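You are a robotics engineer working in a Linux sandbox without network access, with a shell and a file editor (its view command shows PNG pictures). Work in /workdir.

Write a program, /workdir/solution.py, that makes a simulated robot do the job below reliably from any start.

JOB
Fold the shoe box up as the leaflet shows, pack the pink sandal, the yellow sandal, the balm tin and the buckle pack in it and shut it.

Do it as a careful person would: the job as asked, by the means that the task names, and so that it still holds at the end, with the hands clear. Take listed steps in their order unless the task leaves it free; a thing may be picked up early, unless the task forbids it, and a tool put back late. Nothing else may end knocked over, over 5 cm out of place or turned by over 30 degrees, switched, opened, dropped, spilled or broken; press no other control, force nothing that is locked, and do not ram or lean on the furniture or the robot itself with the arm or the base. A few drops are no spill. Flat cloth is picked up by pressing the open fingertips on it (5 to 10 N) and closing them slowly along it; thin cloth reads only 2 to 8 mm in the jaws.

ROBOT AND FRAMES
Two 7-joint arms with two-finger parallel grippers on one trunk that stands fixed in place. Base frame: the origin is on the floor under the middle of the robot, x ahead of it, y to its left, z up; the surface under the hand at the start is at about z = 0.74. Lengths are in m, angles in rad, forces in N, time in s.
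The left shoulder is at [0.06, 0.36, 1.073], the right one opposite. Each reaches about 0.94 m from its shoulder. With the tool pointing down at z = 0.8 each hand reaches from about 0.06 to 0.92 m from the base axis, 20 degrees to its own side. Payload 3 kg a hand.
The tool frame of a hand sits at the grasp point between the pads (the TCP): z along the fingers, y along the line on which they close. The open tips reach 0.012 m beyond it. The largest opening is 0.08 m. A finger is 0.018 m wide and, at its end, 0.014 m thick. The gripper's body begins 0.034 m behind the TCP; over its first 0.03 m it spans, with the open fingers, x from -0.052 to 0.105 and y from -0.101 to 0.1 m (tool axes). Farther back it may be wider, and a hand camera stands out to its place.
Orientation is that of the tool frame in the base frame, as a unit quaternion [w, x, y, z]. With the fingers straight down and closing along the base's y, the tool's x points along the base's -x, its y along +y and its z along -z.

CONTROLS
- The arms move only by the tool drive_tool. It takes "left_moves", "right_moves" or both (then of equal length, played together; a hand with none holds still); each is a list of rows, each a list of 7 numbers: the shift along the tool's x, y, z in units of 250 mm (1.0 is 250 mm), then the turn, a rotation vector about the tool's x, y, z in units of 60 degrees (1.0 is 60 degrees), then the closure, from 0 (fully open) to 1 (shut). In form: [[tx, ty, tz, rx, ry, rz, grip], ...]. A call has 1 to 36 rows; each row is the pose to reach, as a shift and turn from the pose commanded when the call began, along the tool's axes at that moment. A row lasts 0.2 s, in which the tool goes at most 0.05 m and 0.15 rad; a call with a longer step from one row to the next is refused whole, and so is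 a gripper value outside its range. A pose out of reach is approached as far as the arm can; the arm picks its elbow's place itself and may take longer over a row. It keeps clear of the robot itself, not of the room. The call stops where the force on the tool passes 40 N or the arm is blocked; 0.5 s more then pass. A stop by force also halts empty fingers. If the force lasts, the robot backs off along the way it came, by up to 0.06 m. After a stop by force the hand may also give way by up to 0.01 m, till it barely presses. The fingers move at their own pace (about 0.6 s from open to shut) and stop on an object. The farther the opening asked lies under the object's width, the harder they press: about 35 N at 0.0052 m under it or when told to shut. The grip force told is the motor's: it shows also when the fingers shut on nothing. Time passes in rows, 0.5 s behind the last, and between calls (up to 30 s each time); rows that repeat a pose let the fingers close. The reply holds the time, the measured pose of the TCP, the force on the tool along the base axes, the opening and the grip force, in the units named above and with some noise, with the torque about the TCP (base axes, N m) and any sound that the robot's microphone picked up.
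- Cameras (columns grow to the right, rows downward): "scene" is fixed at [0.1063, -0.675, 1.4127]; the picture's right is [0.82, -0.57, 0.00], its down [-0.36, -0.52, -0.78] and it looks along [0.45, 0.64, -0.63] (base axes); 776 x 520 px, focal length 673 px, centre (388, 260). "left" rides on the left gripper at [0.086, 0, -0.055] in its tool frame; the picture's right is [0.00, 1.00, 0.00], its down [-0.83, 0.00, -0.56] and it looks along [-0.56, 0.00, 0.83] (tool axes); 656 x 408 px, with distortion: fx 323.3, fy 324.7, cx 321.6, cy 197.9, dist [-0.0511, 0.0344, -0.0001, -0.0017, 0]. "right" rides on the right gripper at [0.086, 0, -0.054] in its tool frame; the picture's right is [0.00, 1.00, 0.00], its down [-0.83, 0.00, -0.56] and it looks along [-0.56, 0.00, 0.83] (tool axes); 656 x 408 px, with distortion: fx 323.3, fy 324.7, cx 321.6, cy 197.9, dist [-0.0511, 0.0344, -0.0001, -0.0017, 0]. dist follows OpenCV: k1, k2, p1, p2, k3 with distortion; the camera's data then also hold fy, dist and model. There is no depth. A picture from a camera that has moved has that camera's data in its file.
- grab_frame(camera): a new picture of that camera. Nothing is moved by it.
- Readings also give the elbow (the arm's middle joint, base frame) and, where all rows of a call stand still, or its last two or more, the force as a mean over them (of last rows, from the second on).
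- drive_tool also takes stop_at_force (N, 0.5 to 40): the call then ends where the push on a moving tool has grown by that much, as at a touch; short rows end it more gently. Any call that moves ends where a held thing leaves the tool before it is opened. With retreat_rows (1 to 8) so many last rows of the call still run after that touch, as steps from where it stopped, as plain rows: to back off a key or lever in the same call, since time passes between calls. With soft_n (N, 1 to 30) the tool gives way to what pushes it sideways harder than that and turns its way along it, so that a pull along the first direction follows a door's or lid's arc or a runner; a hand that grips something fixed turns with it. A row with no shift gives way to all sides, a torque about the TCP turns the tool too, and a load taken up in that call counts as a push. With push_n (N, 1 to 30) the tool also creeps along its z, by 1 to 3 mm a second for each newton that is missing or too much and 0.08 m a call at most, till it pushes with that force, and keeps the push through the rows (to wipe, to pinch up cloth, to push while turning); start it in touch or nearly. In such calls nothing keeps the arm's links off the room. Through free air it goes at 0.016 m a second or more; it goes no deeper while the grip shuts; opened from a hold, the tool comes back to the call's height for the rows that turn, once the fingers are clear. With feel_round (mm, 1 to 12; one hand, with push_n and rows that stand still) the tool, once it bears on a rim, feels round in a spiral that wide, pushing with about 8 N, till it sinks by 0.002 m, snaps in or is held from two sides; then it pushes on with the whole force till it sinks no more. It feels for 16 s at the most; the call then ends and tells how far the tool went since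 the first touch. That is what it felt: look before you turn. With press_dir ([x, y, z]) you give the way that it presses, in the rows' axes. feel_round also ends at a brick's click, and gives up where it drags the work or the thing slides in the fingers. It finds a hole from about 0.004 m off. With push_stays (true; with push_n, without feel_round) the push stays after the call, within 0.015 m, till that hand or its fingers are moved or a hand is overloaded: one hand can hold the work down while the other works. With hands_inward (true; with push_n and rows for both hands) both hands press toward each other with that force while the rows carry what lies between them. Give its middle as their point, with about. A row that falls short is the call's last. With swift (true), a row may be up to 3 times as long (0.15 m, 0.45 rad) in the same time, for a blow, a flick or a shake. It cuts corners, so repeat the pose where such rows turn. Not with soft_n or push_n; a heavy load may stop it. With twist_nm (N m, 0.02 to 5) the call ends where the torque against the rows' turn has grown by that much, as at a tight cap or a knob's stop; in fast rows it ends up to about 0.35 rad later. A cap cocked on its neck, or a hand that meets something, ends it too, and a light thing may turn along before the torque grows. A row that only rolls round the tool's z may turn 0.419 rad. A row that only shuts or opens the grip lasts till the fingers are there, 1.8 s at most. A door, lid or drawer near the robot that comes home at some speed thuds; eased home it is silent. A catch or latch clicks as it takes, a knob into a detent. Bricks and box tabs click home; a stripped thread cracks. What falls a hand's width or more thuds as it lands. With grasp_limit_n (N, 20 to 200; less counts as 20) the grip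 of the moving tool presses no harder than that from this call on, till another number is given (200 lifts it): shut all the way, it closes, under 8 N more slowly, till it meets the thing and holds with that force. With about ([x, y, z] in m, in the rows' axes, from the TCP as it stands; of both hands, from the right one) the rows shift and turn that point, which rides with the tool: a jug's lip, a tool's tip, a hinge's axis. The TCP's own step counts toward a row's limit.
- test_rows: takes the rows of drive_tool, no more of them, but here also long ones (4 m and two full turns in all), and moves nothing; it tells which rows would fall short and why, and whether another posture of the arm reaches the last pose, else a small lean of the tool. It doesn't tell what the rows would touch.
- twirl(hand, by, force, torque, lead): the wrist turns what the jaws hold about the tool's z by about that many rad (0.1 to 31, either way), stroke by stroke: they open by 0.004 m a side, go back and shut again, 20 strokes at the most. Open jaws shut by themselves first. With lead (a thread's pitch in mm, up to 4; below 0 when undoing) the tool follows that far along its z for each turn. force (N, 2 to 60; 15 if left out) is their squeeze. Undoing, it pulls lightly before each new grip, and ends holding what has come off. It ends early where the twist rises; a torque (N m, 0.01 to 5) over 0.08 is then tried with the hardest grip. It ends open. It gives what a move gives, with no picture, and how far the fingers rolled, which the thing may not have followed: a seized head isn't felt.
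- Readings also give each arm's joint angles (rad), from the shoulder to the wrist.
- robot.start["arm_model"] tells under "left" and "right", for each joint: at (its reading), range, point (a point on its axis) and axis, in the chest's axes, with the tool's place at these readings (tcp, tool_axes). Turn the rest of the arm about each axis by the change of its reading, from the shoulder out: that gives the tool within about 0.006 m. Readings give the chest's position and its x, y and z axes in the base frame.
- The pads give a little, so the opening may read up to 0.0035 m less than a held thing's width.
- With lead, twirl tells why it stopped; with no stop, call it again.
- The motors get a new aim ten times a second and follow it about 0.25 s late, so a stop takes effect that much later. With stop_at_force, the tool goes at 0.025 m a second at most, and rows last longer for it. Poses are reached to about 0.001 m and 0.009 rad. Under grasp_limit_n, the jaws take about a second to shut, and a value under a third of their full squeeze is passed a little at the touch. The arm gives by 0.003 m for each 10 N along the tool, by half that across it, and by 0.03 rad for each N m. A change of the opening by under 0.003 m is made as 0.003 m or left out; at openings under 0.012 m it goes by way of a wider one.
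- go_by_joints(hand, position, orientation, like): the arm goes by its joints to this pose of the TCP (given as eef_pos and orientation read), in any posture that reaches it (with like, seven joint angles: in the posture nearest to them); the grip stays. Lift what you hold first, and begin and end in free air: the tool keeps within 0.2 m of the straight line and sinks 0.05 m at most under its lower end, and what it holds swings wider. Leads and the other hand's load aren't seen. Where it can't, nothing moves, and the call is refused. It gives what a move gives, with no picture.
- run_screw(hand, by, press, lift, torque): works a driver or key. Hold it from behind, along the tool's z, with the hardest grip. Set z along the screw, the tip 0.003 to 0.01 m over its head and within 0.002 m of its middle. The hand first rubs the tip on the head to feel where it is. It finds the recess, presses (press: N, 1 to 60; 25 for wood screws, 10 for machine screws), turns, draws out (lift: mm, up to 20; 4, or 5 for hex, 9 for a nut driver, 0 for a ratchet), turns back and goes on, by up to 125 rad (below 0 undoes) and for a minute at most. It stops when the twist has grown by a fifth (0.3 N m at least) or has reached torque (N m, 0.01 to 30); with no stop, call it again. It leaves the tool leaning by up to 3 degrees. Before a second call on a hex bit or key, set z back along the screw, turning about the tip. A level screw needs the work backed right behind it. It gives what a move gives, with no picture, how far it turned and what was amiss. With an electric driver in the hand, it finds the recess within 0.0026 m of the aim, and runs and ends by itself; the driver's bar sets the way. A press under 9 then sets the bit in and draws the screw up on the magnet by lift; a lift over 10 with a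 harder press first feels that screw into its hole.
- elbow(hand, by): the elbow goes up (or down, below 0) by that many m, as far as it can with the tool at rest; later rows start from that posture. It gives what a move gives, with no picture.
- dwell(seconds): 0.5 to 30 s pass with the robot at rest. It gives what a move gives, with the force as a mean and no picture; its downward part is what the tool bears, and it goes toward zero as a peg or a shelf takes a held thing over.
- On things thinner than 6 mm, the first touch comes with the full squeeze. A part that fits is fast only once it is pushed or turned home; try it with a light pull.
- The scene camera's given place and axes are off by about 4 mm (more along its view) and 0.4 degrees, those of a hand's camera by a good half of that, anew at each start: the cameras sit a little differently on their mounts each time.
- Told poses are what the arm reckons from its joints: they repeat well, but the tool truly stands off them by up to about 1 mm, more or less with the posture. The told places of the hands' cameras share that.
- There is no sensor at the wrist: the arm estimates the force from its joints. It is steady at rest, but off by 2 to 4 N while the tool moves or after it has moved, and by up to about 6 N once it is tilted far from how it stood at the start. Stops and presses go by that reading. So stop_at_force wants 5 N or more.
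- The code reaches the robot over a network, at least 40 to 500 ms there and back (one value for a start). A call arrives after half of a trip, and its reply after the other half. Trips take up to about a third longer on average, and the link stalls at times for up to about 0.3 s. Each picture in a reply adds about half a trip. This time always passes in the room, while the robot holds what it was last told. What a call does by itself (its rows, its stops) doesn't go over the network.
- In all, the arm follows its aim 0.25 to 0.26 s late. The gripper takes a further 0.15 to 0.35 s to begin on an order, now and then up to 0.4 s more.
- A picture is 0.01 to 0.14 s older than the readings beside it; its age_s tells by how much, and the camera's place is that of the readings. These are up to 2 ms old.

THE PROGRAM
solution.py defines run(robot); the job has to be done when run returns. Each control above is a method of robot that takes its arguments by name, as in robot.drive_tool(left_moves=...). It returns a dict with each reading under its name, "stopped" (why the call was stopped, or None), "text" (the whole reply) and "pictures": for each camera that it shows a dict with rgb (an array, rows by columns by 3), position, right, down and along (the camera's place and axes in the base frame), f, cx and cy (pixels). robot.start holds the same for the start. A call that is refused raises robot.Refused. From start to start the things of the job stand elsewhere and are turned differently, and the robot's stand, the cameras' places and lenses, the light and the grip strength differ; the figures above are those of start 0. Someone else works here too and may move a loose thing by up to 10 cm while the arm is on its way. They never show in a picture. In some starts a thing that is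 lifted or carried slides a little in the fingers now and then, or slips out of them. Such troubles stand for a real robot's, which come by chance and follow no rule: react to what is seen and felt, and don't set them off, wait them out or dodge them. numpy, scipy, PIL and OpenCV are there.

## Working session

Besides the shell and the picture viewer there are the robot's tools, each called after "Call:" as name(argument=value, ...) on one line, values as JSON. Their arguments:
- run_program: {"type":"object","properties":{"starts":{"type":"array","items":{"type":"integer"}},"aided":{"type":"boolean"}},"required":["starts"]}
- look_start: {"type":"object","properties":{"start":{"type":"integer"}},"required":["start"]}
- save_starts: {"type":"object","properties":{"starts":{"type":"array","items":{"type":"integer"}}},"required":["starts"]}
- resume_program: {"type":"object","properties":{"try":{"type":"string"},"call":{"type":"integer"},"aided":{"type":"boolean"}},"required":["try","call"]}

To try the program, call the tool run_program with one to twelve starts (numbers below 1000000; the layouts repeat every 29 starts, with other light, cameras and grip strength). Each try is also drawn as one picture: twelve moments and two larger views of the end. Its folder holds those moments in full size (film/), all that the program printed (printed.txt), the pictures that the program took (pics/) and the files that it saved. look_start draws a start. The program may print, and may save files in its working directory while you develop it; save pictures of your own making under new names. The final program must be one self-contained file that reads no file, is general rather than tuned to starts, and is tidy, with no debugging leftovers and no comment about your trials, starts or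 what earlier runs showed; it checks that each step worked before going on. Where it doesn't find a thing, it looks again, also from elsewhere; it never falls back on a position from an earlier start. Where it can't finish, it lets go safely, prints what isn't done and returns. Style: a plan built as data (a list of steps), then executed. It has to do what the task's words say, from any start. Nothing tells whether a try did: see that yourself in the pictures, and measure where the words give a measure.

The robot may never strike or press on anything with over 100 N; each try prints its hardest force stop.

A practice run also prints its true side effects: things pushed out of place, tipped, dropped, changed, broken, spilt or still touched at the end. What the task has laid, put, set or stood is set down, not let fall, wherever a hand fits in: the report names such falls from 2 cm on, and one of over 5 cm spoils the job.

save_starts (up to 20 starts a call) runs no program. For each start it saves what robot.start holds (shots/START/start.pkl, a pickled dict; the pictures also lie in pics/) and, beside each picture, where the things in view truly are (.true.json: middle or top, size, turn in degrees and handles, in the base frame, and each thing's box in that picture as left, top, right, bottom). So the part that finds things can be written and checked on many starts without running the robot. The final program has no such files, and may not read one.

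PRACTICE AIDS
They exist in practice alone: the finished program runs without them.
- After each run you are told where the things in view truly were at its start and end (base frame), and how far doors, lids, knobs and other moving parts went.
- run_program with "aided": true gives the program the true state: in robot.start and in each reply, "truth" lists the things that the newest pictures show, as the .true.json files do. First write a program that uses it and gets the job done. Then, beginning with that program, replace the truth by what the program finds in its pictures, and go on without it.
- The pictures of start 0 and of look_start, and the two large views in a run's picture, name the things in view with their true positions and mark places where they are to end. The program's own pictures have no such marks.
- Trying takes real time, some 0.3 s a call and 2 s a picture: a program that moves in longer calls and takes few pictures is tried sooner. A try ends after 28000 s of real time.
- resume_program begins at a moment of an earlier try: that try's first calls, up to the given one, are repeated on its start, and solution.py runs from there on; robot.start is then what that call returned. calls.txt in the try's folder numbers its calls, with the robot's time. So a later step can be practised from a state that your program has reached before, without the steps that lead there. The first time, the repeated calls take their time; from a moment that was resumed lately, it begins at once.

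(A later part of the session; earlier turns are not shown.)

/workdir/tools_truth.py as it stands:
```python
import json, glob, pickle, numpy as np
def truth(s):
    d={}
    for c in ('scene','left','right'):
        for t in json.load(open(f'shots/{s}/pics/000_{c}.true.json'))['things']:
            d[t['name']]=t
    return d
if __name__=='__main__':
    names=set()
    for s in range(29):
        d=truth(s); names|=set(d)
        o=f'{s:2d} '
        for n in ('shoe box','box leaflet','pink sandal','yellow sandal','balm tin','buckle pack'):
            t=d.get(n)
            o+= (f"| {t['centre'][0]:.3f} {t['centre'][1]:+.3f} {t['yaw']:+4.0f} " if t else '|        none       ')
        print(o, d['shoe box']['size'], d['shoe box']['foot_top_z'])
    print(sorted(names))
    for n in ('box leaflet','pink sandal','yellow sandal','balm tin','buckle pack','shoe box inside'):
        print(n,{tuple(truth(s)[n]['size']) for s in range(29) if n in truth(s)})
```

```bash
cd /workdir && cat src/g_fold.py
```

```text
# ---------------------------------------------------------------------------------------------------- folding

@dataclass(frozen=True)
class Fold:
    """A panel as the folding hand meets it: the pad of the outer finger works on its free edge.

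    Places are given as (r, z): outward from the crease and up from the table."""
    name: str
    hand: str
    turn: np.ndarray
    length: float           # from the crease to the free edge
    along: float            # where along the crease the finger works
    hold: Hold
    table_z: float = 0.0    # the table's height as felt by this finger

    @property
    def outward(self):
        return PANELS[self.name].outward

    @property
    def pad_end(self):
        return vec(0, np.sign(self.outward @ self.turn[:, 1]) * WIDE / 2, TIP)

    def pad(self, r, z, tilt=2.5):
        """The pad's end at (r, z); the tilt keeps the other finger off the card."""
        axis = np.cross(Z, self.outward)
        at = self.outward * (PANELS[self.name].crease + r) + np.abs(axis) * self.along + (z + self.table_z) * Z
        return Pose.with_point(self.pad_end, at, turn_about(axis, tilt) @ self.turn, WIDE)

    def pinning(self, r, z):
        """As pad, but with the other finger kept just over the card, so that only this panel can rise."""
        return self.pad(r, z, min(2.5, np.degrees(np.arcsin((4 - z) / (WIDE if z < 4 else WIDE + FINGER)))))

    def underside(self, distance, angle):
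        return distance * cos(angle) + HALF_CARD * sin(angle), HALF_CARD + distance * sin(angle) - HALF_CARD * cos(angle)

    def arc(self, start, end, overlap, squeeze=0, tilt=lambda angle: 3, pace=8):
        """Takes the panel from one angle to another, the pad reaching beyond its edge by overlap."""
        poses = []
        for angle in np.linspace(start, end, int(abs(end - start) / pace) + 2):
            lean = tilt(angle)
            if angle < 90 - lean:
                r, z = self.underside(self.length, angle)
                r -= overlap * sin(lean) + squeeze * np.clip((60 - angle) / 40, 0, 1)
                poses.append(self.pad(r, max(z - overlap, 0), lean))
            else:
                poses.append(self.pad(*self.underside(self.length - overlap, angle), lean))
        return poses

    def under_edge(self, depth):
        """Slides the pad in along the table, against an edge that stands a little off it."""
        places = [(6, 70), (6, 15), (6, 5), (6, 2), (4, 0.5)] + [(r, 0) for r in range(2, -depth - 1, -2)]
        return [self.pad(self.length + r, z) for r, z in places]


FOLDS = {fold.name: fold for fold in (
    Fold('near side', 'left', ACROSS['left'], 49.7, 52, ON_FLOOR),
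    Fold('far side', 'left', ACROSS['left'], 49.7, 52, ON_FLOOR),
    Fold('front wall', 'left', DOWN, 103.5, 0, BETWEEN_SIDES),
    Fold('near wing', 'right', ACROSS['right'], 42, -248, ON_LID_ROOT),
    Fold('far wing', 'right', ACROSS['right'], 42, -248, ON_LID_ROOT),
    Fold('flap', 'right', DOWN, 41.3, 0, BY_FRONT_WALL))}


def slide_path(start, goal):
    """Poses of the box on its way; it keeps away from the leaflet while it turns."""
    turn = wrap(goal[2] - start[2])
    count = int(np.hypot(*(goal - start)[:2]) / 8 + abs(turn) / 1.5) + 3
    return [start + share * vec(*(goal - start)[:2], turn) - 0.7 * abs(turn) * sin(180 * share) * X
            for share in np.linspace(0, 1, count)]


def is_square(job):
    error = job.box.pose - job.work_pose
    return (np.hypot(*error[:2]) < 25 and abs(wrap(error[2])) < 5
            and job.table.margin(job.box.pose) > min(2, job.table.margin(job.work_pose) - 4))


def take_by_ends(job):
    """Takes the blank lightly between the pads of both hands, at its two ends; returns the hands' poses."""
    def pads(*places):
        return [[fold.pad(fold.length + r, z, 3) for r, z in places] for fold in (FOLDS['front wall'], FOLDS['flap'])]

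    job.travel(**LOOKOUT)
    job.look(HANDS)
    job.travel(**{hand: path[0] for hand, path in zip(HANDS, pads((8, 60)))})
    job.go_both(*pads((8, 15), (8, 5), (8, 2), (5, 1.2), (2, 1.2), (1, 1.2)))
    for depth in (0.5, 1.3, 2.1, 2.9):
        job.go_both(*pads((-depth, 1.2)))
        if (job.arms.force('left') - job.arms.force('right')) @ rz(job.box.pose[2]) @ Y > 6:
            break
    return {hand: path[0] for hand, path in zip(HANDS, pads((-depth, 1.2)))}


def square_up(job):
    """Slides the box to where both hands can get at all its edges."""
    for _ in range(3):
        if is_square(job):
            return
        clear_the_way(job)
        if job.angle('front wall') > 80:
            job.hold(BY_FRONT_WALL)
            holding, loose = {'left': BY_FRONT_WALL.pose.opened(0)}, {'left': [BY_FRONT_WALL.pose.opened(30)] * 3}
        else:
            holding = take_by_ends(job)
            loose = {hand: [pose.shifted(y=8 * np.sign(pose.place[1]))] for hand, pose in holding.items()}
        way = slide_path(job.box.pose, job.work_pose)
        job.arms.drive({hand: [pose.within(frame) for frame in way] for hand, pose in holding.items()})
        job.box.pose = job.work_pose.copy()
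        for hand, path in loose.items():
            job.go(hand, path)
        job.travel(**{hand: job.lookout(hand) for hand in HANDS})
        job.look(HANDS)
    check(is_square(job), 'the box does not slide into place')


def take_hold(job, hold):
    square_up(job)
    job.hold(hold)


def bear_on_edge(job, fold, depth, z, push):
    """Moves the pad, which is this deep beyond the edge, on till it pushes hard enough; returns the new depth."""
    for _ in range(2):
        lacking = push - job.arms.force(fold.hand) @ rz(job.box.pose[2]) @ fold.outward
        if lacking > 1:
            depth += np.clip(lacking / 1.2, 1.5, 4)
            job.go(fold.hand, [fold.pad(fold.length - depth, z)], step=1)
    return depth


def lift_edge(job, fold, angle, depth, push, pad=Fold.pad):
    """Presses the pad against the edge of a flat panel, so that friction lifts it, and lets it down again.

    The crease keeps a little of the bend, enough for the pad to get a good hold of the edge afterwards.  Returns
    the fold with the table's height as it was felt."""
    length, hand = fold.length, fold.hand
    job.travel(**{hand: fold.pad(length + 6, 70)})
    job.go(hand, [fold.pad(length + 6, z) for z in (15, 6, 3, 2, 1, 0, -1, -2, -2)])
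    felt = job.arms.measured(hand)
    fold = replace(fold, table_z=float(np.clip((felt.place + felt.turn @ fold.pad_end)[2], -2, 2)))
    job.go(hand, [fold.pad(length + r, -0.8 - 1.2 * np.clip(-1.3 * r / depth, 0, 1)) for r in (5, *range(3, -depth - 1, -1))])
    depth = bear_on_edge(job, fold, depth, -2, push)
    count = int(length * sin(angle) / 8) + 1
    job.go(hand, [pad(fold, length * cos(a) - depth - 2 * min(1, a / 8), length * sin(a))
                  for a in np.r_[0.4, 1:count + 0.1] / count * angle])
    job.go(hand, [pad(fold, length * cos(a) - 0.8 * depth, length * sin(a)) for a in np.linspace(angle, 4, 5)[1:]]
           + [pad(fold, length + r, length * sin(4)) for r in (-depth / 3, 7)])
    return fold


def prise(job, name):
    """Gets a flat panel off the table and bends it far enough to stay well open."""
    fold = FOLDS[name]
    if job.angle(name) > 15:
        return
    take_hold(job, fold.hold)
    fold = lift_edge(job, fold, 24, 9, 12, Fold.pinning if name == 'flap' else Fold.pad)
    job.look_from_lookout(fold.hand, {name: 5})
    job.travel(**{fold.hand: fold.pad(fold.length + 6, 70)})
    if name == 'flap':
        job.go(fold.hand, fold.under_edge(8))
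        depth = bear_on_edge(job, fold, 8, 0, 11)
        edges = [(angle, *fold.underside(fold.length, angle)) for angle in range(12, 61, 6)]
        bend = [fold.pinning(r + max(z - 11, 0) * 7 / 94 - depth * np.clip((70 - angle) / 40, 0, 1), max(z - 7, 0))
                for angle, r, z in edges]
        job.go(fold.hand, bend + [fold.pinning(35, 29), fold.pinning(48, 20)])
    else:
        job.go(fold.hand, fold.under_edge(4) + fold.arc(12, 60, 7, squeeze=6)
               + [fold.pad(fold.length - 2, 0.75 * fold.length), fold.pad(fold.length + 3, 70)])
    job.look_from_lookout(fold.hand, {name: 22})
    job.let_go(fold.hold)
    check(job.angle(name) > 15, f'the {name} stays flat')


def swing(job, fold, angle, seconds, overlap=11):
    """Folds a panel that stands off the table over to an angle and keeps it there while its crease yields."""
    start = max(job.angle(fold.name), 15)
    r, z = fold.underside(fold.length, min(start, 75))
    job.travel(**{fold.hand: fold.pad(r + 8, 70)})
    job.attempt(fold.hand, [fold.pad(r + 8, max(z - overlap, 3))] + fold.arc(min(start, 75), angle, overlap))
    job.arms.wait(seconds)
    job.go(fold.hand, fold.arc(angle, 75, overlap, pace=15) + [fold.pad(22, 70)])


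def crease_side(job, name):
    """Folds a side far over, so that it springs back to about upright."""
    take_hold(job, ON_LID)
    swing(job, replace(FOLDS[name], along=0), 166, 10)
    ears = {name.replace('side', ear): -20 for ear in ('front ear', 'back ear')}
    job.look_from_lookout('left', {name: 88} | ears)
    check(job.angle(name) > 78, f'the {name} does not stand')


def fold_ear(job, name):
    """Sweeps an ear round into the box with the edge of a finger, and well beyond square."""
    side = name.split()[0] + ' side'
    end, way = PANELS[side].outward[0], PANELS[name].outward[1]
    hand, hold, arm, angle, seconds = ('left', ON_LID, 46, 135, 5) if way > 0 else ('right', ON_INNER_WALL, 42, 150, 8)
    take_hold(job, hold)
    crease = 106.5 + 32 / np.tan(np.radians(job.angle(side)))

    def finger(a, clear=0):
        reach, other_face = (arm, 0) if a <= 90 else (arm - FINGER, FINGER)
        u = crease - reach * sin(a) + (HALF_CARD + clear) * cos(a) - other_face
        v = 78.5 + reach * cos(a) + (HALF_CARD + clear) * sin(a) + HALF_FINGER
        return Pose(vec(end * (u - WIDE / 2), way * v, 24 + TIP), ACROSS[hand])

    start = min(-35, job.angle(name) - 5)
    job.travel(**{hand: finger(start, 12).shifted(z=60)})
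    job.go(hand, [finger(start, 12)] + [finger(a) for a in np.linspace(start, angle, 15)])
    job.arms.wait(seconds)
    job.go(hand, [finger(a) for a in np.linspace(angle, 50, 6)] + [finger(50).shifted(z=60)])
    job.look_from_lookout(hand, {name: 85})
    check(job.angle(name) > 70, f'the {name} does not stay in')


def right_sides(job):
    """Folding the ears has let the sides sag; the inner wall only goes in between upright sides."""
    take_hold(job, ON_INNER_WALL)
    for name in ('far side', 'near side'):
        swing(job, Fold(name, 'right', ACROSS['right'], 49.7, 0, ON_INNER_WALL), 97, 2)
        job.look_from_lookout('right', {name: 90})
    check(min(job.angle('far side'), job.angle('near side')) > 86.5, 'a side leans outward')


def raise_front(job):
    """Stands the front wall up, together with the wall top and the inner wall that hang on it."""
    fold = FOLDS['front wall']
    take_hold(job, fold.hold)
    fold = lift_edge(job, fold, 15, 7, 0)
    job.look_from_lookout('left', {'front wall': 1})
    job.travel(left=fold.pad(fold.length + 6, 70))
    job.go('left', fold.under_edge(4) + fold.arc(5, 88, 8, squeeze=4, tilt=lambda a: np.clip(a / 2 - 2, 3, 33), pace=3.5))
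    job.go('left', [fold.pad(40, 85, 33), fold.pad(75, 65, 25), fold.pad(100, 65, 20), fold.pad(110, 120, 3)])
    job.look_from_lookout('left', {'front wall': 40})
    check(job.angle('front wall') > 25, 'the front wall stays flat')


def roll_front(job):
    """Pushes the front wall against the ears and rolls the inner wall over them, down into the box."""
    fold, gap = FOLDS['front wall'], 40
    job.hold(ON_LID)

    def standing(angle):
        r, z = fold.underside(fold.length, angle)
        return Pose(vec(0, 81.5 + r + FINGER + gap / 2, z), DOWN, gap)

    def rolling(angle):
        reach, other_face = (32 + FINGER, FINGER) if angle <= 90 else (32, 0)
        v = 81.5 - 6.8 * sin(angle / 2) - reach * sin(angle) + HALF_CARD * cos(angle)
        z = 50.5 + 6.8 * cos(angle / 2) + reach * cos(angle) + HALF_CARD * sin(angle)
        return Pose(vec(0, v + other_face + gap / 2, z + TIP), DOWN, gap)

    job.travel(left=standing(30).shifted(y=5, z=50))
    job.go('left', [standing(30).shifted(y=5)] + [standing(angle) for angle in range(30, 91, 5)])
    job.go('left', [rolling(angle) for angle in range(10, 131, 10)], step=5)
    job.go('left', [Pose(vec(0, 65, 20), DOWN, gap)] * 2, step=4)
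    job.box.angles |= {'front wall': 90, 'wall top': 90, 'inner wall': 45}


def lock_tabs(job):
    """Pinches the double wall and rocks the hand, which walks the tabs over the floor till they click into the slots."""
    arms = job.arms
    if arms.aim['left'].place[2] > 50:
        job.hold(ON_LID)
        job.travel(left=Pose(vec(0, 68, 90), DOWN, 70))
        job.go('left', [Pose(vec(0, 68, 20), DOWN, 70)] + [Pose(vec(0, 65, 20), DOWN, 40)] * 3, step=10)
    arms.heard = ''
    for v, gap in ((73, 24), (76, 0)):
        job.go('left', [Pose(vec(0, v, 20), DOWN, gap)] * 2, step=4)
    for leans in [(4, 8, 12, 16, 8, 0)] + [(8, 18, 8, 0)] * 5:
        for lean in leans:
            outer_pad = vec(0, arms.measured('left').gap / 2, TIP)
            job.go('left', [Pose.with_point(outer_pad, vec(0, 83, 8), rx(-lean) @ DOWN, 0)] * 2, step=4)
        if arms.heard.count('click') >= 2:
            break
    job.go('left', [Pose(vec(0, 78, z), DOWN, gap) for z, gap in ((20, 0), (20, 30), (20, 30), (75, 30))])
    on_top = Pose(vec(0, 74, 54 + TIP), DOWN, 0)
    job.go('left', [on_top.shifted(z=10)] * 3 + [on_top.shifted(z=2), on_top])
    job.go('left', [on_top] * 6, push_n=20)
    job.box.angles |= {'wall top': 85, 'inner wall': 95}
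    job.look_from_lookout('left', {'front wall': 90})
    check('click' in arms.heard and job.angle('front wall') > 83, 'the tabs have not clicked home')


def crease_wing(job, name):
    take_hold(job, ON_LID_ROOT)
    swing(job, FOLDS[name], 168, 10, overlap=10)
    job.look_from_lookout('right', {name: 98})
    check(job.angle(name) > 87, f'the {name} does not stand')


def crease_flap(job):
    """Folds the flap only to square: it has to spring against the front wall to keep the lid shut."""
    take_hold(job, BY_FRONT_WALL)
    swing(job, FOLDS['flap'], 98, 2, overlap=10)
    job.look_from_lookout('right', {'flap': 49})
    job.let_go(BY_FRONT_WALL)
    check(job.angle('flap') > 35, 'the flap does not stand')
```

```bash
cd /workdir && cat src/h_lid.py src/i_pack.py src/j_plan.py src/z_dev.py build.py
```

```text
# ---------------------------------------------------------------------------------------------------- the lid

LID = 153.0
WALL = 49.2
RAISED = {'back wall': 44, 'lid': 10}
SHUT = {'back wall': 89, 'lid': 92, 'flap': 87}
SPRUNG = {'back wall': 52, 'lid': 50, 'flap': 48}


def lid_point(wall, lid, distance=LID, outside=0):
    """A point of the lid, by its distance from the lid's crease, with the back wall and the lid at these angles."""
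    slope = wall + lid
    return vec(0, -81.5 - WALL * cos(wall) - distance * cos(slope) - outside * sin(slope),
               HALF_CARD + WALL * sin(wall) + distance * sin(slope) - outside * cos(slope))


def raise_lid(job):
    """Lifts the lid by its flap, then pushes it on from behind, which creases the back wall and the lid."""
    take_hold(job, BY_FRONT_WALL)

    def on_flap(wall, lid, gap, distance=32):
        lean = np.interp(wall + lid, [0, 36, 66], [-6, -4, 18])
        return Pose(lid_point(wall, lid) + distance * vec(0, sin(lean), cos(lean)), rx(-lean) @ DOWN, gap)

    def behind(slope):
        lid = np.interp(slope, [10, 105, 120], [0, 15, 30])
        lean = np.interp(slope, [20, 60], [42, 32])
        if slope < 90 - lean:
            at = lid_point(slope - lid, lid, LID + HALF_CARD, HALF_CARD) - 15 * vec(0, -sin(lean), cos(lean))
        else:
            at = lid_point(slope - lid, lid, LID - 15, HALF_CARD)
        return Pose.with_point(vec(-HALF_FINGER, 0, TIP), at, rx(lean) @ ACROSS['right'], 70)

    if job.angle('back wall') < 15:
        job.travel(right=on_flap(0, 0, 70, 80))
        job.go('right', [on_flap(0, 0, gap) for gap in (70, 0, 0)])
        check(job.arms.measured('right').gap > 1, 'the flap is not in the jaws')
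        job.go('right', [on_flap(wall, wall / 10, 0) for wall in range(4, 61, 4)])
        job.arms.wait(3)
        job.go('right', [on_flap(wall, 1, 0) for wall in (50, 40, 30)] + [on_flap(30, 1, 50)] * 2 + [on_flap(30, 1, 50, 90)])
        job.box.angles['back wall'] = 25
    job.travel(right=behind(20).shifted(y=-50, z=90))
    job.go('right', [behind(20).shifted(y=-20)] + [behind(slope) for slope in range(20, 116, 5)])
    job.arms.wait(8)
    job.go('right', [behind(slope) for slope in range(105, 34, -10)] + [behind(35).shifted(y=-50, z=30)])
    job.box.angles |= RAISED
    job.let_go(BY_FRONT_WALL)
    job.look_from_lookout('left', RAISED)
    check(job.angle('back wall') > 25, 'the back wall stays flat')


LID_GAP = 60.0


def behind_lid(slope):
    """The right hand's front finger pushing the outside of the lid, which stands at this slope."""
    wall = np.interp(slope, [50, 110], [42, 85])
    distance = np.interp(slope, [55, 90, 105], [149, 124, 109])
    return Pose.with_point(vec(0, LID_GAP / 2 + FINGER, TIP), lid_point(wall, slope - wall, distance, HALF_CARD), rx(50) @ DOWN, LID_GAP)


def astride_lid(rest, sink=0):
    """The right hand's rear finger behind the back wall, its front finger on the lid, which has this angle yet to go."""
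    lean = rest + np.degrees(np.arcsin((8.7 * cos(rest) - 2 * sin(rest) + HALF_CARD - sink) / LID_GAP))
    return Pose.with_point(vec(0, -LID_GAP / 2, TIP), vec(0, -83.5, 42), rx(lean) @ DOWN, LID_GAP)


def felt_rest(job):
    """The angle that the lid has yet to go, as the finger on it tells."""
    hand = job.arms.measured('right')
    _, v, z = seen_from(job.box.pose, hand.place + hand.turn @ vec(0, hand.gap / 2, TIP)) - lid_point(90, 0, 0)
    return np.degrees(np.arctan2(z - HALF_CARD, v))


def in_front(v, z, lean):
    """The left hand, leaning back from the box, with the edge of its fingertips at (v, z)."""
    return Pose.with_point(vec(-HALF_FINGER, 0, TIP), vec(0, v, z), rx(-lean) @ ACROSS['left'], LID_GAP)


def on_flap(rest, bend):
    """The left fingertips on the middle of the flap, bent by so much, of a lid that has this angle yet to go."""
    slant, distance = bend - rest, min(29, 1.4 * rest)
    return in_front(-81.5 + LID * cos(rest) + distance * cos(slant) + HALF_CARD * sin(slant),
                    WALL + HALF_CARD + LID * sin(rest) - distance * sin(slant) + HALF_CARD * cos(slant), min(35, 6 + rest))


def shut_lid(job):
    """The right hand folds the lid over while the left backs the box, then tucks the flap in behind the front wall."""
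    job.travel(**{hand: job.lookout(hand) for hand in HANDS})
    job.look(['left'], RAISED | {'flap': 48}, SPRUNG)
    slope = job.angle('back wall') + job.angle('lid')
    if slope < 85:
        push = [behind_lid(slope) for slope in np.linspace(min(50, slope - 5), 105, 12)]
    else:
        push = [astride_lid(45).shifted(y=-y) for y in range(100, 30, -10)]
    job.travel(left=in_front(100, 80, 25), right=push[0].shifted(y=-60, z=30))
    job.go('left', [in_front(95, 35, 25), in_front(84, 35, 25)])
    job.go('right', [push[0].shifted(y=-15)] + push)
    PEEK(job, 'left', 'pushed')
    job.go('right', [astride_lid(45).shifted(y=-y) for y in (28, 0)], step=8)
    PEEK(job, 'left', 'astride')
    job.go('left', [in_front(140, 35, 25), in_front(140, 140, 35)])
    job.go('right', [astride_lid(rest) for rest in (40, 36, 32, 28)])
    for bends in ((0, 30, 60), (75, 90), (100, 110)):
        PEEK(job, 'left', f'rest {felt_rest(job):.1f}')
        job.go('left', [on_flap(felt_rest(job), bend) for bend in bends], step=8)
    last = 28
    for rests in ((25, 22), (19, 17), (14, 12)):
        PEEK(job, 'left', f'rest {felt_rest(job):.1f}')
        lag, last = felt_rest(job) - last + 0.5, rests[-1]
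        job.go_both([on_flap(rest + lag, 122 - rest / 2) for rest in rests], [astride_lid(rest) for rest in rests], step=6)
    PEEK(job, 'left', f'rest {felt_rest(job):.1f}')
    job.go('left', [in_front(80, 68, 18), in_front(140, 100, 18)], step=10)
    PEEK(job, 'left', f'rest {felt_rest(job):.1f}')
    job.go('right', [astride_lid(rest) for rest in (9, 6, 3, 0)] + [astride_lid(0, sink=3)] * 2)
    job.arms.wait(3)
    PEEK(job, 'left', f'rest {felt_rest(job):.1f}')
    job.go('right', [astride_lid(0).shifted(y=-5, z=5), astride_lid(0).shifted(y=-40, z=20), astride_lid(0).shifted(y=-90, z=60)])
    job.box.angles |= SPRUNG
    job.travel(**{hand: job.lookout(hand) for hand in HANDS})
    job.look(HANDS, SHUT, SPRUNG)
    check(job.angle('back wall') + job.angle('lid') > 174, 'the lid has sprung open')


# ---------------------------------------------------------------------------------------------------- moving the things

GRIP_HEIGHT = 20.0
GRIP_FORCE = 20
FINGERS = [rectangle(-11, 11, 17, 60), rectangle(-11, 11, -60, -17)]
HAND_OUTLINE = vec((32, 100), (-32, 100), (32, -100), (-32, -100), (52, 0), (-105, 22), (-105, -22), (32, 50), (32, -50))


def hand_for(pose):
    return 'left' if pose[1] > 0 else 'right'


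def grip_pose(x, y, yaw, gap):
    return Pose(vec(x, y, GRIP_HEIGHT), rz(yaw) @ DOWN, gap)


def room_for_hand(job, name, hand, x, y, yaw):
    """The least room that the hand has round it when it grips at (x, y) with this yaw; below zero if it can't."""
    if abs(wrap(yaw - WRIST_MIDDLE[hand])) > 125:
        return -100
    others = [SHAPES[other].footprint(pose) for other, pose in job.things.items() if other != name]
    crowded = any(overlap(placed((x, y, yaw), finger), others) for finger in FINGERS)
    return ROOM.read(job.table.room, placed((x, y, yaw), HAND_OUTLINE)).min().clip(max=30) - 35 * crowded


def locate(job, name):
    """Looks at a thing from close above; if it is not where it was, looks all over the table."""
    shape = SHAPES[name]
    for search in (False, True, True):
        if search and job.find_things(job.survey_views(), [name]):
            continue
        pose = job.things[name]
        hand = hand_for(pose)
        over = pose[:2] - SHOULDER[hand]
        over = SHOULDER[hand] + over * min(1, (REACH - 60) / np.linalg.norm(over))
        job.arms.travel({hand: Pose(vec(min(over[0], job.table.leaflet_x - 20), over[1], 200), DOWN)}, job.safe_height())
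        pose, likeness = spot(shape, job.view(hand), Chart.around(pose, 190, 2))
        if likeness > LIKE_ENOUGH:
            job.things[name] = pose
            return hand
    raise Trouble(f'the {name} is not found')


def pick(job, name):
    """Takes a thing up from the table; returns the hand and the thing's yaw less the hand's."""
    shape, arms = SHAPES[name], job.arms
    hand = locate(job, name)
    for _ in range(4):
        x, y, yaw = job.things[name]
        spacing = {'balm tin': 15, 'buckle pack': 90}.get(name, 180)
        twist = max(range(0, 360, spacing), key=lambda twist: room_for_hand(job, name, hand, x, y, yaw - twist)
                    - 0.05 * abs(wrap(yaw - twist - WRIST_MIDDLE[hand] / 2)) - 5 * (spacing == 90 and twist % 180 > 0))
        arms.travel({hand: grip_pose(x, y, yaw - twist, WIDE).at_height(120)})
        pose, likeness = spot(shape, job.view(hand), Chart.around((x, y), 190, 2))
        check(likeness > LIKE_ENOUGH - 0.1, f'the {name} is no longer under the hand')
        job.things[name] = pose = vec(*pose[:2], yaw + wrap(pose[2] - yaw, 360 if spacing == 180 else 180) * (spacing > 15))
        if np.hypot(*(pose[:2] - (x, y))) < 12 and abs(pose[2] - yaw) < 15:
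            break
    width = shape.size[twist % 180 == 0]
    grip = grip_pose(*placed(pose, (0, -2 if spacing == 180 else 0)), pose[2] - twist, min(WIDE, width + 20))
    arms.drive({hand: [grip.shifted(z=50), grip.shifted(z=shape.size[2] - 4)]}, step=20)
    arms.drive({hand: [grip]}, step=4, stop_at_force=8)
    arms.drive({hand: [grip.opened(0)]}, grasp_limit_n=GRIP_FORCE)
    check(width - 20 < arms.measured(hand).gap < width + 4, f'the {name} is not in the jaws')
    job.carried = hand
    return hand, twist


def carry(job, name, hand, path):
    failure = job.arms.attempt({hand: [pose.opened(0) for pose in path]}, step=25)
    if job.arms.measured(hand).gap < 12:
        job.carried = None
        raise Trouble(f'the {name} has slipped out of the jaws')
    check(not failure, failure)


def set_down(job, name, hand, goal, height):
    """Carries the thing at this height to over the goal, lowers it till it stands and lets go."""
    arms = job.arms
    start = arms.aim[hand].at_height(height)
    yaws = np.linspace(wrist_yaw(hand, start), wrist_yaw(hand, goal), 4)
    way = [replace(start.toward(goal.at_height(height), k / 3), turn=rz(yaw) @ DOWN) for k, yaw in enumerate(yaws)]
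    carry(job, name, hand, way + [goal.shifted(z=18)])
    arms.attempt({hand: [goal.shifted(z=-1.5).opened(0)]}, step=4, stop_at_force=7)
    gap = arms.measured(hand).gap + 10
    job.carried = None
    arms.drive({hand: [arms.aim[hand].opened(gap)] * 3 + [arms.aim[hand].opened(gap).at_height(110)]}, grasp_limit_n=200)
    arms.settle([hand])


def swept_zone(job):
    """The parts of the table that the box and the hands pass over in sliding and folding."""
    outline = cv2.convexHull(np.float32(np.vstack([panel.outline for panel in PANELS.values()]) * 1.04))[:, 0]
    way = slide_path(job.box.pose, job.work_pose)
    return work_zone(job.work_pose) + [placed(pose, polygon) for pose in way for polygon in (outline, rectangle(-40, 40, -395, 255))]


def parking_place(job, name, hand, twist):
    """The nearest pose of a thing that is out of the way and leaves room for the hand."""
    shape, pose = SHAPES[name], job.things[name]
    others = [SHAPES[other].footprint(other_pose) for other, other_pose in job.things.items() if other != name]
    room = np.minimum(job.table.inland - 22, ROOM.distance(ROOM.paint(swept_zone(job) + others)) - 12)
    rim = np.vstack([np.linspace(a, b, 5) for a, b in zip(shape.footprint(ORIGIN), np.roll(shape.footprint(ORIGIN), 1, 0))])
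    places = [(x, y) for x in range(260, 800, 12) for y in np.sign(SHOULDER[hand][1]) * np.arange(100, 480, 12)
              if 260 < np.hypot(*((x, y) - SHOULDER[hand])) < REACH - 40]
    candidates = [vec(*place, yaw + twist) for place in places for yaw in (pose[2] - twist, 0, 1.5 * WRIST_MIDDLE[hand])]
    for goal in sorted(candidates, key=lambda goal: np.hypot(*(goal - pose)[:2]) + 0.3 * abs(wrap(goal[2] - pose[2]))):
        if ROOM.read(room, placed(goal, rim)).min() > 0 and room_for_hand(job, name, hand, *goal[:2], goal[2] - twist) > 10:
            return goal
    raise Trouble(f'there is no free place for the {name}')


def clear_the_way(job):
    """Sets aside each thing that lies where the blank or the hands have to go."""
    for name in SHAPES:
        if name in job.things and overlap(SHAPES[name].footprint(job.things[name]), swept_zone(job)):
            hand, twist = pick(job, name)
            goal = parking_place(job, name, hand, twist)
            set_down(job, name, hand, grip_pose(*goal[:2], goal[2] - twist, 0), GRIP_HEIGHT + 45)
            job.things[name] = goal
            locate(job, name)


def pack(job, name, u, v):
    """Puts a thing in the box at (u, v), the jaws closing along u."""
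    job.look_from_lookout('left')
    hand, _ = pick(job, name)
    if hand == 'right':
        job.travel(left=job.lookout('left').shifted(y=110))
    goal = Pose(vec(u, v, GRIP_HEIGHT + 2 * HALF_CARD), ACROSS[hand], 0).within(job.box.pose)
    set_down(job, name, hand, goal, job.safe_height() + 15 if hand == 'right' else 105)
    job.travel(**{hand: job.lookout(hand)})
    del job.things[name]
    job.packed.append(name)


def part_sandals(job):
    """Opens the jaws between the sandals, which makes room for the small things."""
    job.look_from_lookout('left')
    between = Pose(vec(0, -5, TIP + 6), ACROSS['left'], 0)
    job.travel(left=between.at_height(100))
    job.go('left', [between.shifted(z=20), between], step=20)
    job.go('left', [between.opened(gap) for gap in (*range(10, 68, 6), 68, 68, 68, 40, 40, 40)] + [between.opened(40).at_height(110)])


# ---------------------------------------------------------------------------------------------------- the plan

PLAN = [
    ('find the blank and the things', survey),
    ('make room for folding', clear_the_way),
    ('square the blank up', square_up),
    ('prise up the near side', prise, 'near side'),
    ('prise up the far side', prise, 'far side'),
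    ('stand the far side up', crease_side, 'far side'),
    ('stand the near side up', crease_side, 'near side'),
    ('fold the near front ear in', fold_ear, 'near front ear'),
    ('fold the far front ear in', fold_ear, 'far front ear'),
    ('fold the near back ear in', fold_ear, 'near back ear'),
    ('fold the far back ear in', fold_ear, 'far back ear'),
    ('set the sides upright', right_sides),
    ('stand the front wall up', raise_front),
    ('roll the inner wall in', roll_front),
    ('press its tabs into the slots', lock_tabs),
    ('prise up the near wing', prise, 'near wing'),
    ('fold the near wing', crease_wing, 'near wing'),
    ('prise up the far wing', prise, 'far wing'),
    ('fold the far wing', crease_wing, 'far wing'),
    ('prise up the flap', prise, 'flap'),
    ('fold the flap', crease_flap),
    ('raise the back wall and the lid', raise_lid),
    ('pack the pink sandal', pack, 'pink sandal', 50, -5),
    ('pack the yellow sandal', pack, 'yellow sandal', -50, -5),
    ('make room between the sandals', part_sandals),
    ('pack the balm tin', pack, 'balm tin', 0, -35),
    ('pack the buckle pack', pack, 'buckle pack', 0, 26),
    ('shut the lid', shut_lid),
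]
TRIES = 4


def carry_out(job, title, action, *arguments):
    """Runs a step, again after each trouble; tells whether it worked in the end."""
    for _ in range(TRIES):
        try:
            action(job, *arguments)
            return True
        except Trouble as trouble:
            print(f'{title}: {trouble}')
        try:
            job.withdraw()
        except Trouble as trouble:
            print(f'taking the hands away: {trouble}')
    return False


def run(robot):
    job = Job(robot)
    for number, step in enumerate(PLAN):
        if not carry_out(job, *step):
            print('Not done: ' + '; '.join(title for title, *_ in PLAN[number:]))
            return
    print('The box is folded, packed and shut.')


# ======== dev only
import pickle, time, base64, zlib, sys, traceback
np.set_printoptions(suppress=True, precision=1, linewidth=200)
SHORT = {'far side': 'ls', 'near side': 'rs'}
def tname(n): return 'shoe box ' + n.replace('far', 'left').replace('near', 'right').replace('wing', 'lid wing').replace('flap', 'lid flap')
def short(n): return ''.join(w[0] for w in n.split()) if ' ' in n else n[:3]
class Spy:
    def __init__(s, robot, n): s.r = robot; s.n = n; s.start = robot.start; s.Refused = robot.Refused; s.shots = []; s.T = {}; s.fresh = {}; s.job = None; s.log = open('log.txt', 'w'); s.clock = 0
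    def __getattr__(s, name):
        def f(**kw):
            r = getattr(s.r, name)(**kw); s.n += 1
            if name == 'grab_frame':
                T = r.get('truth', []); T = T['things'] if isinstance(T, dict) else T
                for t in T: s.T[t['name']] = t; s.fresh[t['name']] = t
                p = dict(r['pictures'][kw['camera']]); p['rgb'] = cv2.imencode('.webp', p['rgb'], [cv2.IMWRITE_WEBP_QUALITY, 97])[1] if False else p['rgb']
                s.shots.append(dict(n=s.n, cam=kw['camera'], pic=p, truth=T)); s.log.write(f'{s.n} pic {len(s.shots) - 1} {kw["camera"]}\n')
            else:
                s.clock = r['clock']; fr = s.job.box.pose if s.job.box else ORIGIN; fn = sys._getframe(1)
                while fn.f_code.co_name in ('call', 'attempt', 'drive', 'go', 'travel', 'lift', 'wait', 'look_from_lookout', 'carry'): fn = fn.f_back
                o = ''.join(f" | {h[0]} {seen_from(fr, np.array(r[h + '_eef_pos']) * 1000 - 740 * Z)} F{np.array(r[h + '_force']) @ rz(fr[2])} g{r[h + '_finger_gap'] * 1000:.1f}" for h in HANDS)
                s.log.write(f"{s.n} {r['clock']:.0f}s {fn.f_code.co_name}:{fn.f_lineno}{o}\n".replace('  ', ' ').replace('  ', ' ').replace('[ ', '['))
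                for ln in r['text'].split('\n'):
                    if not ln.startswith(('left_', 'right_', 'chest', 'clock', 'stops so', 'truth')) and 'joints allow' not in ln and 'as much as was asked' not in ln and ln.strip():
                        s.log.write('   ! ' + ln[:300] + '\n')
                        if 'push' not in ln[:25] or 'stopped' in ln: say(f'   ! {s.n} {fn.f_code.co_name}:{fn.f_lineno} {ln[:150]}')
            return r
        return f
NOTES = []
def say(t): NOTES.append(t); SPY.log.write('# ' + t + '\n'); SPY.log.flush()
_look = Job.look
def look(job, hands, *outcomes):
    SPY.fresh = {}; before = Box(job.box.pose, job.box.angles); k = len(SPY.shots)
    LOOKS.append(dict(shots=list(range(k, k + len(hands))), pose=before.pose, angles=before.angles, outcomes=outcomes, leaflet=job.table.leaflet_x, cams={h: (c.mount, c.tint) for h, c in job.cameras.items()}))
    r = _look(job, hands, *outcomes); b = job.box; t = SPY.fresh.get('shoe box'); o = ''
    if t: o = f"err {seen_from((*(np.array(t['centre'][:2]) * 1000), t['yaw'] - 180), b.pose[:2])} {wrap(b.pose[2] - t['yaw'] + 180):.1f}" + (f" TILT {t['tilt']}" if t['tilt'] else '')
    ex = [e for o in outcomes for e in o]
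    for n, a in b.angles.items():
        tr = SPY.fresh.get(tname(n), {}).get('now')
        if n in ex or (tr is not None and abs(tr - a) > 9) or abs(a - before.angles[n]) > 4: o += f" {short(n)}={a:.0f}" + (f"({tr:.0f})" if tr is not None else '')
    say(f'   {SPY.n} look{k} d{seen_from(before.pose, b.pose[:2])} {b.pose[2] - before.pose[2]:.1f} {o}')
    return r
Job.look = look
LOOKS = []
def peek(job, hand, names, tag=''):
    SPY.fresh = {}; SPY.grab_frame(camera=hand); t = SPY.fresh.get('shoe box'); m = job.arms.measured(hand)
    o = f"   {SPY.n} peek{len(SPY.shots) - 1} {tag} at {seen_from(job.box.pose, m.place)} F{job.arms.force(hand) @ rz(job.box.pose[2])} g{m.gap:.1f}"
    if t: o += f" box {seen_from(job.box.pose, np.array(t['centre'][:2]) * 1000)} tilt {t['tilt']}"
    say(o + ''.join(f" {short(n)}={SPY.fresh.get(tname(n), {}).get('now')}" for n in names))
def run(robot):
    global SPY, print
    SPY = Spy(robot, 0); job = SPY.job = Job(SPY); first = 0; states = {}; t0 = time.time(); print = lambda t: say('>> ' + t)
    if RESUME:
        st = pickle.loads(zlib.decompress(base64.b64decode(RESUME))); first = st['step']; SPY.n = st['n']
        job.box = Box(*st['box']); job.table = Table.__new__(Table); job.table.__dict__ = st['table']
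        job.cameras = {h: Camera(*c) for h, c in st['cams'].items()}; job.arms.aim |= {h: Pose(*a) for h, a in st['aim'].items()}; job.__dict__.update(st['rest'])
    try:
        for number, step in list(enumerate(PLAN))[first:LAST + 1]:
            if job.table: states[number] = dict(step=number, n=SPY.n, box=(job.box.pose.copy(), dict(job.box.angles)), table=job.table.__dict__, cams={h: (c.mount, c.tint) for h, c in job.cameras.items()},
                aim={h: (a.place, a.turn, a.gap) for h, a in job.arms.aim.items()}, rest=pickle.loads(pickle.dumps({k: v for k, v in job.__dict__.items() if k not in ('robot', 'arms', 'cameras', 'box', 'table')})))
            say(f'{number} @{SPY.n} {SPY.clock:.0f}s {step[0]}')
            if not carry_out(job, *step): say('FAILED'); break
            if number == 0: say(f'   box {job.box.pose} work {job.work_pose} edge {job.table.edge:.0f} margin {job.table.margin(job.work_pose):.0f}')
        else: say('END')
        if AFTER: AFTER(job)
    except Exception: say(traceback.format_exc()[-900:])
    open('notes.txt', 'w').write('\n'.join(NOTES) + '\n')
    sys.stdout.write(f'{NOTES[-1]} in step {number}, {sum(n.startswith(">>") for n in NOTES)} troubles, {time.time() - t0:.0f}s real\n')
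    pickle.dump(dict(states=states, looks=LOOKS), open('states.pkl', 'wb'))
    for s in SPY.shots: s['pic']['rgb'] = cv2.imencode('.jpg', s['pic']['rgb'], [cv2.IMWRITE_JPEG_QUALITY, 97, cv2.IMWRITE_JPEG_SAMPLING_FACTOR, cv2.IMWRITE_JPEG_SAMPLING_FACTOR_444])[1]
    pickle.dump(SPY.shots, open('shots.pkl', 'wb'))
def PEEK(job, hand, tag, names=('back wall', 'lid', 'flap', 'near wing', 'far wing')):
    if PEEKING: peek(job, hand, names, tag + f' RF{job.arms.force("right") @ rz(job.box.pose[2])}')
PEEKING = False; RESUME = None; LAST = 99; AFTER = None
#!/usr/bin/env python3
# build.py final | build.py [last=N] [from=RUN:STEP] [extra=file]
import sys, glob, pickle, base64, zlib
parts = sorted(glob.glob('/workdir/src/[a-y]_*.py')); s = ''.join(open(p).read() for p in parts)
if sys.argv[1:] != ['final']:
    s += open('/workdir/src/z_dev.py').read(); a = dict(x.split('=') for x in sys.argv[1:])
    if 'last' in a: s += f"LAST = {a['last']}\n"
    if 'peek' in a: s += 'PEEKING = True\n'
    if 'extra' in a: s += open(a['extra']).read()
    if 'from' in a:
        run, step = a['from'].split(':'); d = glob.glob(f'/workdir/runs/{run}*')[0]; st = pickle.load(open(d + '/states.pkl', 'rb'))['states'][int(step)]
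        if 'call' in a: st['n'] = int(a['call']); st['aim'] = {}
        if 'step' in a: st['step'] = int(a['step'])
        s += f"RESUME = {base64.b64encode(zlib.compress(pickle.dumps(st)))!r}\n"; print('resume', d.split('/')[-1], 'call', st['n'])
else: s = ''.join(l for l in s.splitlines(True) if not l.lstrip().startswith('PEEK('))
open('/workdir/solution.py', 'w').write(s); compile(s, 'solution.py', 'exec')
```

```bash
cd /workdir && cat tmp/dry.py tmp/mkreach.py tmp/last.sh tmp/shots.py; python tools_truth.py 2>&1 | head -40; ls dev data tmp
```

```text
# records the box-frame waypoints of each plan step with a mock robot -> tmp/dry.pkl
import glob, pickle, numpy as np
exec(''.join(l for p in sorted(glob.glob('/workdir/src/[a-y]_*.py')) for l in open(p) if not l.lstrip().startswith('PEEK(')))
check = lambda *a: None
REC = []
class A(Arms):
    def __init__(s): s.aim = dict(LOOKOUT); s.heard = ''; s.reply = {}
    def measured(s, h): return s.aim[h].opened(max(s.aim[h].gap, 9))
    def force(s, h): return vec(0, 0, 0)
    def wait(s, t): pass
    def attempt(s, paths, step=40, **o):
        for k in range(max(map(len, paths.values()))):
            for h, p in paths.items(): s.aim[h] = p[min(k, len(p) - 1)]
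            REC.append(dict(s.aim))
class J(Job):
    def __init__(s):
        s.arms = A(); s.box = Box((0, 0, 0)); s.work_pose = vec(0, 0, 0); s.things = {}
    def look(s, hands, *outs):
        if outs: s.box.angles |= outs[0]
    def view(s, h): pass
is_square = lambda job: True
job = J(); out = {}
for n, (title, f, *a) in enumerate(PLAN):
    if n < 3 or f in (pack,): continue
    REC.clear(); REC.append(dict(job.arms.aim)); f(job, *a); keep = [REC[0]]
    for tol in (12, 18, 25, 35, 50, 70):
        keep = [REC[0]]
        for i, r in enumerate(REC[1:], 1):
            d = lambda p, q: max(np.linalg.norm(p[h].place - q[h].place) + 2 * np.linalg.norm(p[h].turn_to(q[h])) for h in HANDS)
            if d(r, keep[-1]) > tol or (i + 1 < len(REC) and d(r, REC[i + 1]) > 2 * tol and d(r, keep[-1]) > 3): keep.append(r)
        if len(keep) <= 35: break
    out[f'{n} {title}'] = [{h: (p.place.round(1).tolist(), Rotation.from_matrix(p.turn).as_quat().round(4).tolist(), float(p.gap)) for h, p in r.items()} for r in keep]
    print(n, title, len(REC), len(keep), tol)
pickle.dump(out, open('/workdir/tmp/dry.pkl', 'wb'))
import pickle, sys, glob
D = pickle.load(open('/workdir/tmp/dry.pkl', 'rb'))
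steps = eval(sys.argv[2]) if len(sys.argv) > 2 else None
D = {k: v for k, v in D.items() if steps is None or int(k.split()[0]) in steps}
src = ''.join(open(p).read() for p in ('/workdir/src/a_head.py', '/workdir/src/e_arms.py'))
src += f'''
import re
D = {D!r}
FRAMES = {sys.argv[1]}
def run(robot):
    arms = Arms(robot); out = open('reach.txt', 'w')
    for frame in FRAMES:
        try: arms.travel({{'left': Pose(vec(0, 160, 150), ACROSS['left']).within(frame), 'right': Pose(vec(0, -280, 150), ACROSS['right']).within(frame)}}, 150)
        except Trouble as t: out.write(f'{{frame}} travel {{t}}\\n')
        for title, rows in D.items():
            P = [{{h: Pose(np.array(p), Rotation.from_quat(q).as_matrix(), g).within(frame) for h, (p, q, g) in r.items()}} for r in rows]
            moves = {{f'{{h}}_moves': [[*map(float, arms.aim[h].turn.T @ (r[h].place - arms.aim[h].place) / 250), *map(float, arms.aim[h].turn_to(r[h]) / 60), float(np.clip(1 - r[h].gap / WIDE, 0, 1))] for r in P] for h in HANDS}}
            try: text = robot.test_rows(**moves)['text']
            except robot.Refused as e: text = 'REFUSED ' + str(e)
            out.write(f'{{frame}} | {{title}} | ' + ' // '.join(l for l in text.splitlines() if not l.startswith(('left_', 'right_', 'chest', 'clock'))) + '\\n')
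'''
open('/workdir/solution.py', 'w').write(src)
#!/bin/bash
# last.sh [n]: notes of the last n runs
date; for d in $(ls -d /workdir/runs/*/ | tail -${1:-1}); do echo "== $d"; cut -c1-${2:-200} $d/notes.txt; done
#!/usr/bin/env python3
# shots.py RUN cols idx idx ... [crop x0,y0,x1,y1] -> tmp/a.png
import sys, glob, pickle, cv2, numpy as np
d = glob.glob(f'/workdir/runs/{sys.argv[1]}*')[0]; S = pickle.load(open(d + '/shots.pkl', 'rb')); cols = int(sys.argv[2])
crop = [a for a in sys.argv[3:] if ',' in a]; ims = []
for i in [int(a) for a in sys.argv[3:] if ',' not in a]:
    im = cv2.imdecode(S[i]['pic']['rgb'], 1)[:, :, ::-1].copy()
    if crop:
        x0, y0, x1, y1 = map(int, crop[0].split(',')); im = cv2.resize(im[y0:y1, x0:x1], None, fx=656 / (x1 - x0), fy=656 / (x1 - x0), interpolation=cv2.INTER_CUBIC)
    cv2.putText(im, f"{i} {S[i]['cam']} @{S[i]['n']}", (5, 20), 0, 0.6, (0, 0, 255), 2); ims.append(im)
while len(ims) % cols: ims.append(np.zeros_like(ims[0]))
cv2.imwrite('/workdir/tmp/a.png', np.vstack([np.hstack(ims[i:i + cols]) for i in range(0, len(ims), cols)]))
 0 | 0.447 +0.064 +169 | 0.723 +0.062  -89 | 0.397 +0.386  -42 | 0.722 -0.261 -149 | 0.563 +0.371 +171 | 0.401 -0.319 -111  [0.213, 0.163, 0.003] [0.74, 0.743]
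 1 | 0.512 -0.037 -174 |        none       | 0.478 +0.281  -18 | 0.479 -0.457  +86 | 0.698 +0.233 +132 | 0.725 -0.339  +82  [0.213, 0.163, 0.003] [0.74, 0.743]
 2 | 0.572 -0.012 +173 |        none       | 0.549 +0.382 -152 | 0.466 -0.420  -12 | 0.464 +0.259 -119 | 0.705 -0.372 +122  [0.213, 0.163, 0.003] [0.74, 0.743]
 3 | 0.541 +0.088 -176 |        none       | 0.404 +0.426  -39 | 0.344 -0.231 -156 | 0.553 +0.425  -90 | 0.566 -0.348  +30  [0.213, 0.163, 0.003] [0.74, 0.743]
 4 | 0.663 -0.010 +171 |        none       | 0.614 +0.337  -68 | 0.514 -0.421  +68 | 0.699 +0.229  -95 | 0.694 -0.425  +81  [0.213, 0.163, 0.003] [0.74, 0.743]
 5 | 0.437 +0.092 +151 | 0.771 -0.071  -98 | 0.351 +0.378  +91 | 0.302 -0.383  +53 | 0.429 +0.372  +76 | 0.476 -0.248  -82  [0.213, 0.163, 0.003] [0.74, 0.743]
 6 | 0.520 +0.083 +179 |        none       | 0.551 +0.420 +135 | 0.431 -0.363 -143 | 0.694 +0.428   -2 | 0.591 -0.322  -34  [0.213, 0.163, 0.003] [0.74, 0.743]
 7 | 0.630 +0.145 -170 |        none       | 0.557 +0.462 -135 | 0.753 -0.349 -165 | 0.729 +0.418 -124 | 0.609 -0.254  +69  [0.213, 0.163, 0.003] [0.74, 0.743]
 8 | 0.530 +0.039 +179 |        none       | 0.647 +0.299  +64 |        none       | 0.419 +0.292  +74 | 0.535 -0.367 -133  [0.213, 0.163, 0.003] [0.74, 0.743]
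 9 | 0.530 +0.037 -172 |        none       | 0.432 +0.278  +83 | 0.364 -0.370 -143 | 0.409 +0.412  +54 | 0.462 -0.437  -94  [0.213, 0.163, 0.003] [0.74, 0.743]
10 | 0.586 +0.103 +156 |        none       | 0.843 +0.347 -110 | 0.531 -0.304  -78 | 0.609 +0.344 +147 | 0.729 -0.200  -45  [0.213, 0.163, 0.003] [0.74, 0.743]
11 | 0.462 +0.055 +178 |        none       | 0.517 +0.427 -114 | 0.423 -0.350  -34 | 0.572 +0.310  +46 | 0.677 -0.215 -113  [0.213, 0.163, 0.003] [0.74, 0.743]
12 | 0.494 +0.050 +174 |        none       | 0.487 +0.390  -45 | 0.350 -0.331   -2 | 0.364 +0.364  -43 | 0.523 -0.348  +74  [0.213, 0.163, 0.003] [0.74, 0.743]
13 | 0.667 +0.134 +167 |        none       | 0.505 +0.386 -158 | 0.644 -0.375  -31 | 0.670 +0.388  +43 | 0.773 -0.283 +179  [0.213, 0.163, 0.003] [0.74, 0.743]
14 | 0.501 +0.037 +156 | 0.860 -0.155  -90 | 0.548 +0.347  +67 | 0.532 -0.386 -162 | 0.840 +0.193  +14 | 0.602 -0.239  +97  [0.213, 0.163, 0.003] [0.74, 0.743]
15 | 0.431 +0.125 -149 | 0.790 +0.112  -84 | 0.334 +0.388  +12 | 0.358 -0.315 -106 | 0.576 +0.348  +38 | 0.565 -0.357  -54  [0.213, 0.163, 0.003] [0.74, 0.743]
16 | 0.522 +0.097 -175 |        none       | 0.419 +0.385 +167 | 0.414 -0.405 -136 | 0.750 +0.258 -134 | 0.554 -0.323 -135  [0.213, 0.163, 0.003] [0.74, 0.743]
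17 | 0.469 +0.123 -171 | 0.755 +0.003  -85 | 0.383 +0.381  -36 | 0.474 -0.382 +139 | 0.674 +0.360 +174 | 0.422 -0.237 -165  [0.213, 0.163, 0.003] [0.74, 0.743]
18 | 0.464 +0.090 +161 | 0.786 -0.050  -97 | 0.437 +0.388 +169 | 0.514 -0.377  -60 | 0.660 +0.350 -106 | 0.394 -0.322 -146  [0.213, 0.163, 0.003] [0.74, 0.743]
19 | 0.601 +0.018 -156 |        none       | 0.548 +0.383   -4 | 0.642 -0.408 +122 | 0.532 +0.250 -144 | 0.516 -0.287  -79  [0.213, 0.163, 0.003] [0.74, 0.743]
20 | 0.455 +0.005 +148 | 0.808 -0.042  -98 | 0.447 +0.324   -2 | 0.548 -0.317 +159 | 0.717 +0.249  +19 | 0.570 -0.413  +91  [0.213, 0.163, 0.003] [0.74, 0.743]
21 | 0.343 +0.026 -176 | 0.683 -0.011 -101 | 0.406 +0.333  +70 | 0.489 -0.400  +79 | 0.612 +0.285  -44 | 0.389 -0.369   +1  [0.213, 0.163, 0.003] [0.74, 0.743]
22 | 0.608 +0.069 -154 |        none       | 0.626 +0.397 -164 | 0.517 -0.359  -37 | 0.799 +0.295   -2 | 0.766 -0.342  -41  [0.213, 0.163, 0.003] [0.74, 0.743]
23 | 0.534 +0.152 +145 |        none       | 0.732 +0.387  +10 | 0.699 -0.351 -111 | 0.434 +0.438  -72 | 0.457 -0.274 -132  [0.213, 0.163, 0.003] [0.74, 0.743]
24 | 0.469 +0.176 +175 |        none       | 0.390 +0.435  +29 | 0.378 -0.353 -130 | 0.712 +0.419 +132 | 0.533 -0.259   -9  [0.213, 0.163, 0.003] [0.74, 0.743]
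25 | 0.461 +0.002 -165 |        none       | 0.465 +0.371 +157 | 0.465 -0.405  +47 | 0.572 +0.229 +165 | 0.607 -0.365 +103  [0.213, 0.163, 0.003] [0.74, 0.743]
26 | 0.516 -0.081 +153 |        none       | 0.754 +0.349 -157 | 0.561 -0.476 -147 | 0.721 +0.181  -39 | 0.648 -0.329 -112  [0.213, 0.163, 0.003] [0.74, 0.743]
27 | 0.646 +0.015 +143 |        none       | 0.520 +0.363 +106 | 0.549 -0.391 -172 | 0.659 +0.323 -150 | 0.847 -0.217  +47  [0.213, 0.163, 0.003] [0.74, 0.743]
28 | 0.478 +0.096 +154 |        none       | 0.556 +0.397  +15 | 0.399 -0.361  -99 | 0.416 +0.346  -73 | 0.704 -0.319 +120  [0.213, 0.163, 0.003] [0.74, 0.743]
['balm tin', 'box leaflet', 'buckle pack', 'guide pin', 'pink sandal', 'shoe box', 'shoe box back wall', 'shoe box front wall', 'shoe box inner wall', 'shoe box inside', 'shoe box left back ear', 'shoe box left front ear', 'shoe box left lid wing', 'shoe box left side', 'shoe box lid', 'shoe box lid flap', 'shoe box right back ear', 'shoe box right front ear', 'shoe box right lid wing', 'shoe box right side', 'shoe box wall top', 'yellow sandal']
box leaflet {(0.42, 0.193, 0.265)}
pink sandal {(0.122, 0.048, 0.039)}
yellow sandal {(0.122, 0.048, 0.039)}
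balm tin {(0.048, 0.048, 0.021)}
buckle pack {(0.052, 0.034, 0.022)}
shoe box inside {(0.186, 0.126)}
data:
s0.pkl
s21.pkl
s5.pkl
s8.pkl

dev:
c1.py
e1.py
e10.py
e11.py
e12.py
e13.py
e14.py
e15.py
e16.py
e17.py
e18.py
e19.py
e2.py
e20.py
e21.py
e22.py
e23.py
e24.py
e3.py
e4.py
e5.py
e6.py
e7.py
e8.py
e9.py
lib.py
mk.sh
p.sh
prim.py
roll2.py
vis.py

tmp:
a.png
b.png
dry.pkl
dry.py
g.py
last.sh
m.png
mkreach.py
r2.py
r3.py
rect.py
shots.py
show.py
t1.py
t2.py
t3.py
t4.py
t5.py
t6.py
t7.py
top.py
x1.py
x2.py
```

```bash
cd /workdir && for d in runs/066*; do echo $d; grep -E 'box \[' $d/notes.txt; done; ls runs | tail -8
```

```text
runs/066_start0
   box [446.7  64.5 -11.4] work [420.  80.   0.] edge 248 margin 2
runs/066_start10
   box [585.5 102.4 -24. ] work [584.  80.   0.] edge 400 margin 14
runs/066_start21
   box [342.6  26.3   4. ] work [374.  80.  -2.] edge 198 margin 6
runs/066_start5
   box [436.3  91.  -28.7] work [478.  80.  -6.] edge 250 margin 12
063_start16
064_start16
065_start16
066_start0
066_start10
066_start21
066_start5
067_start13
```

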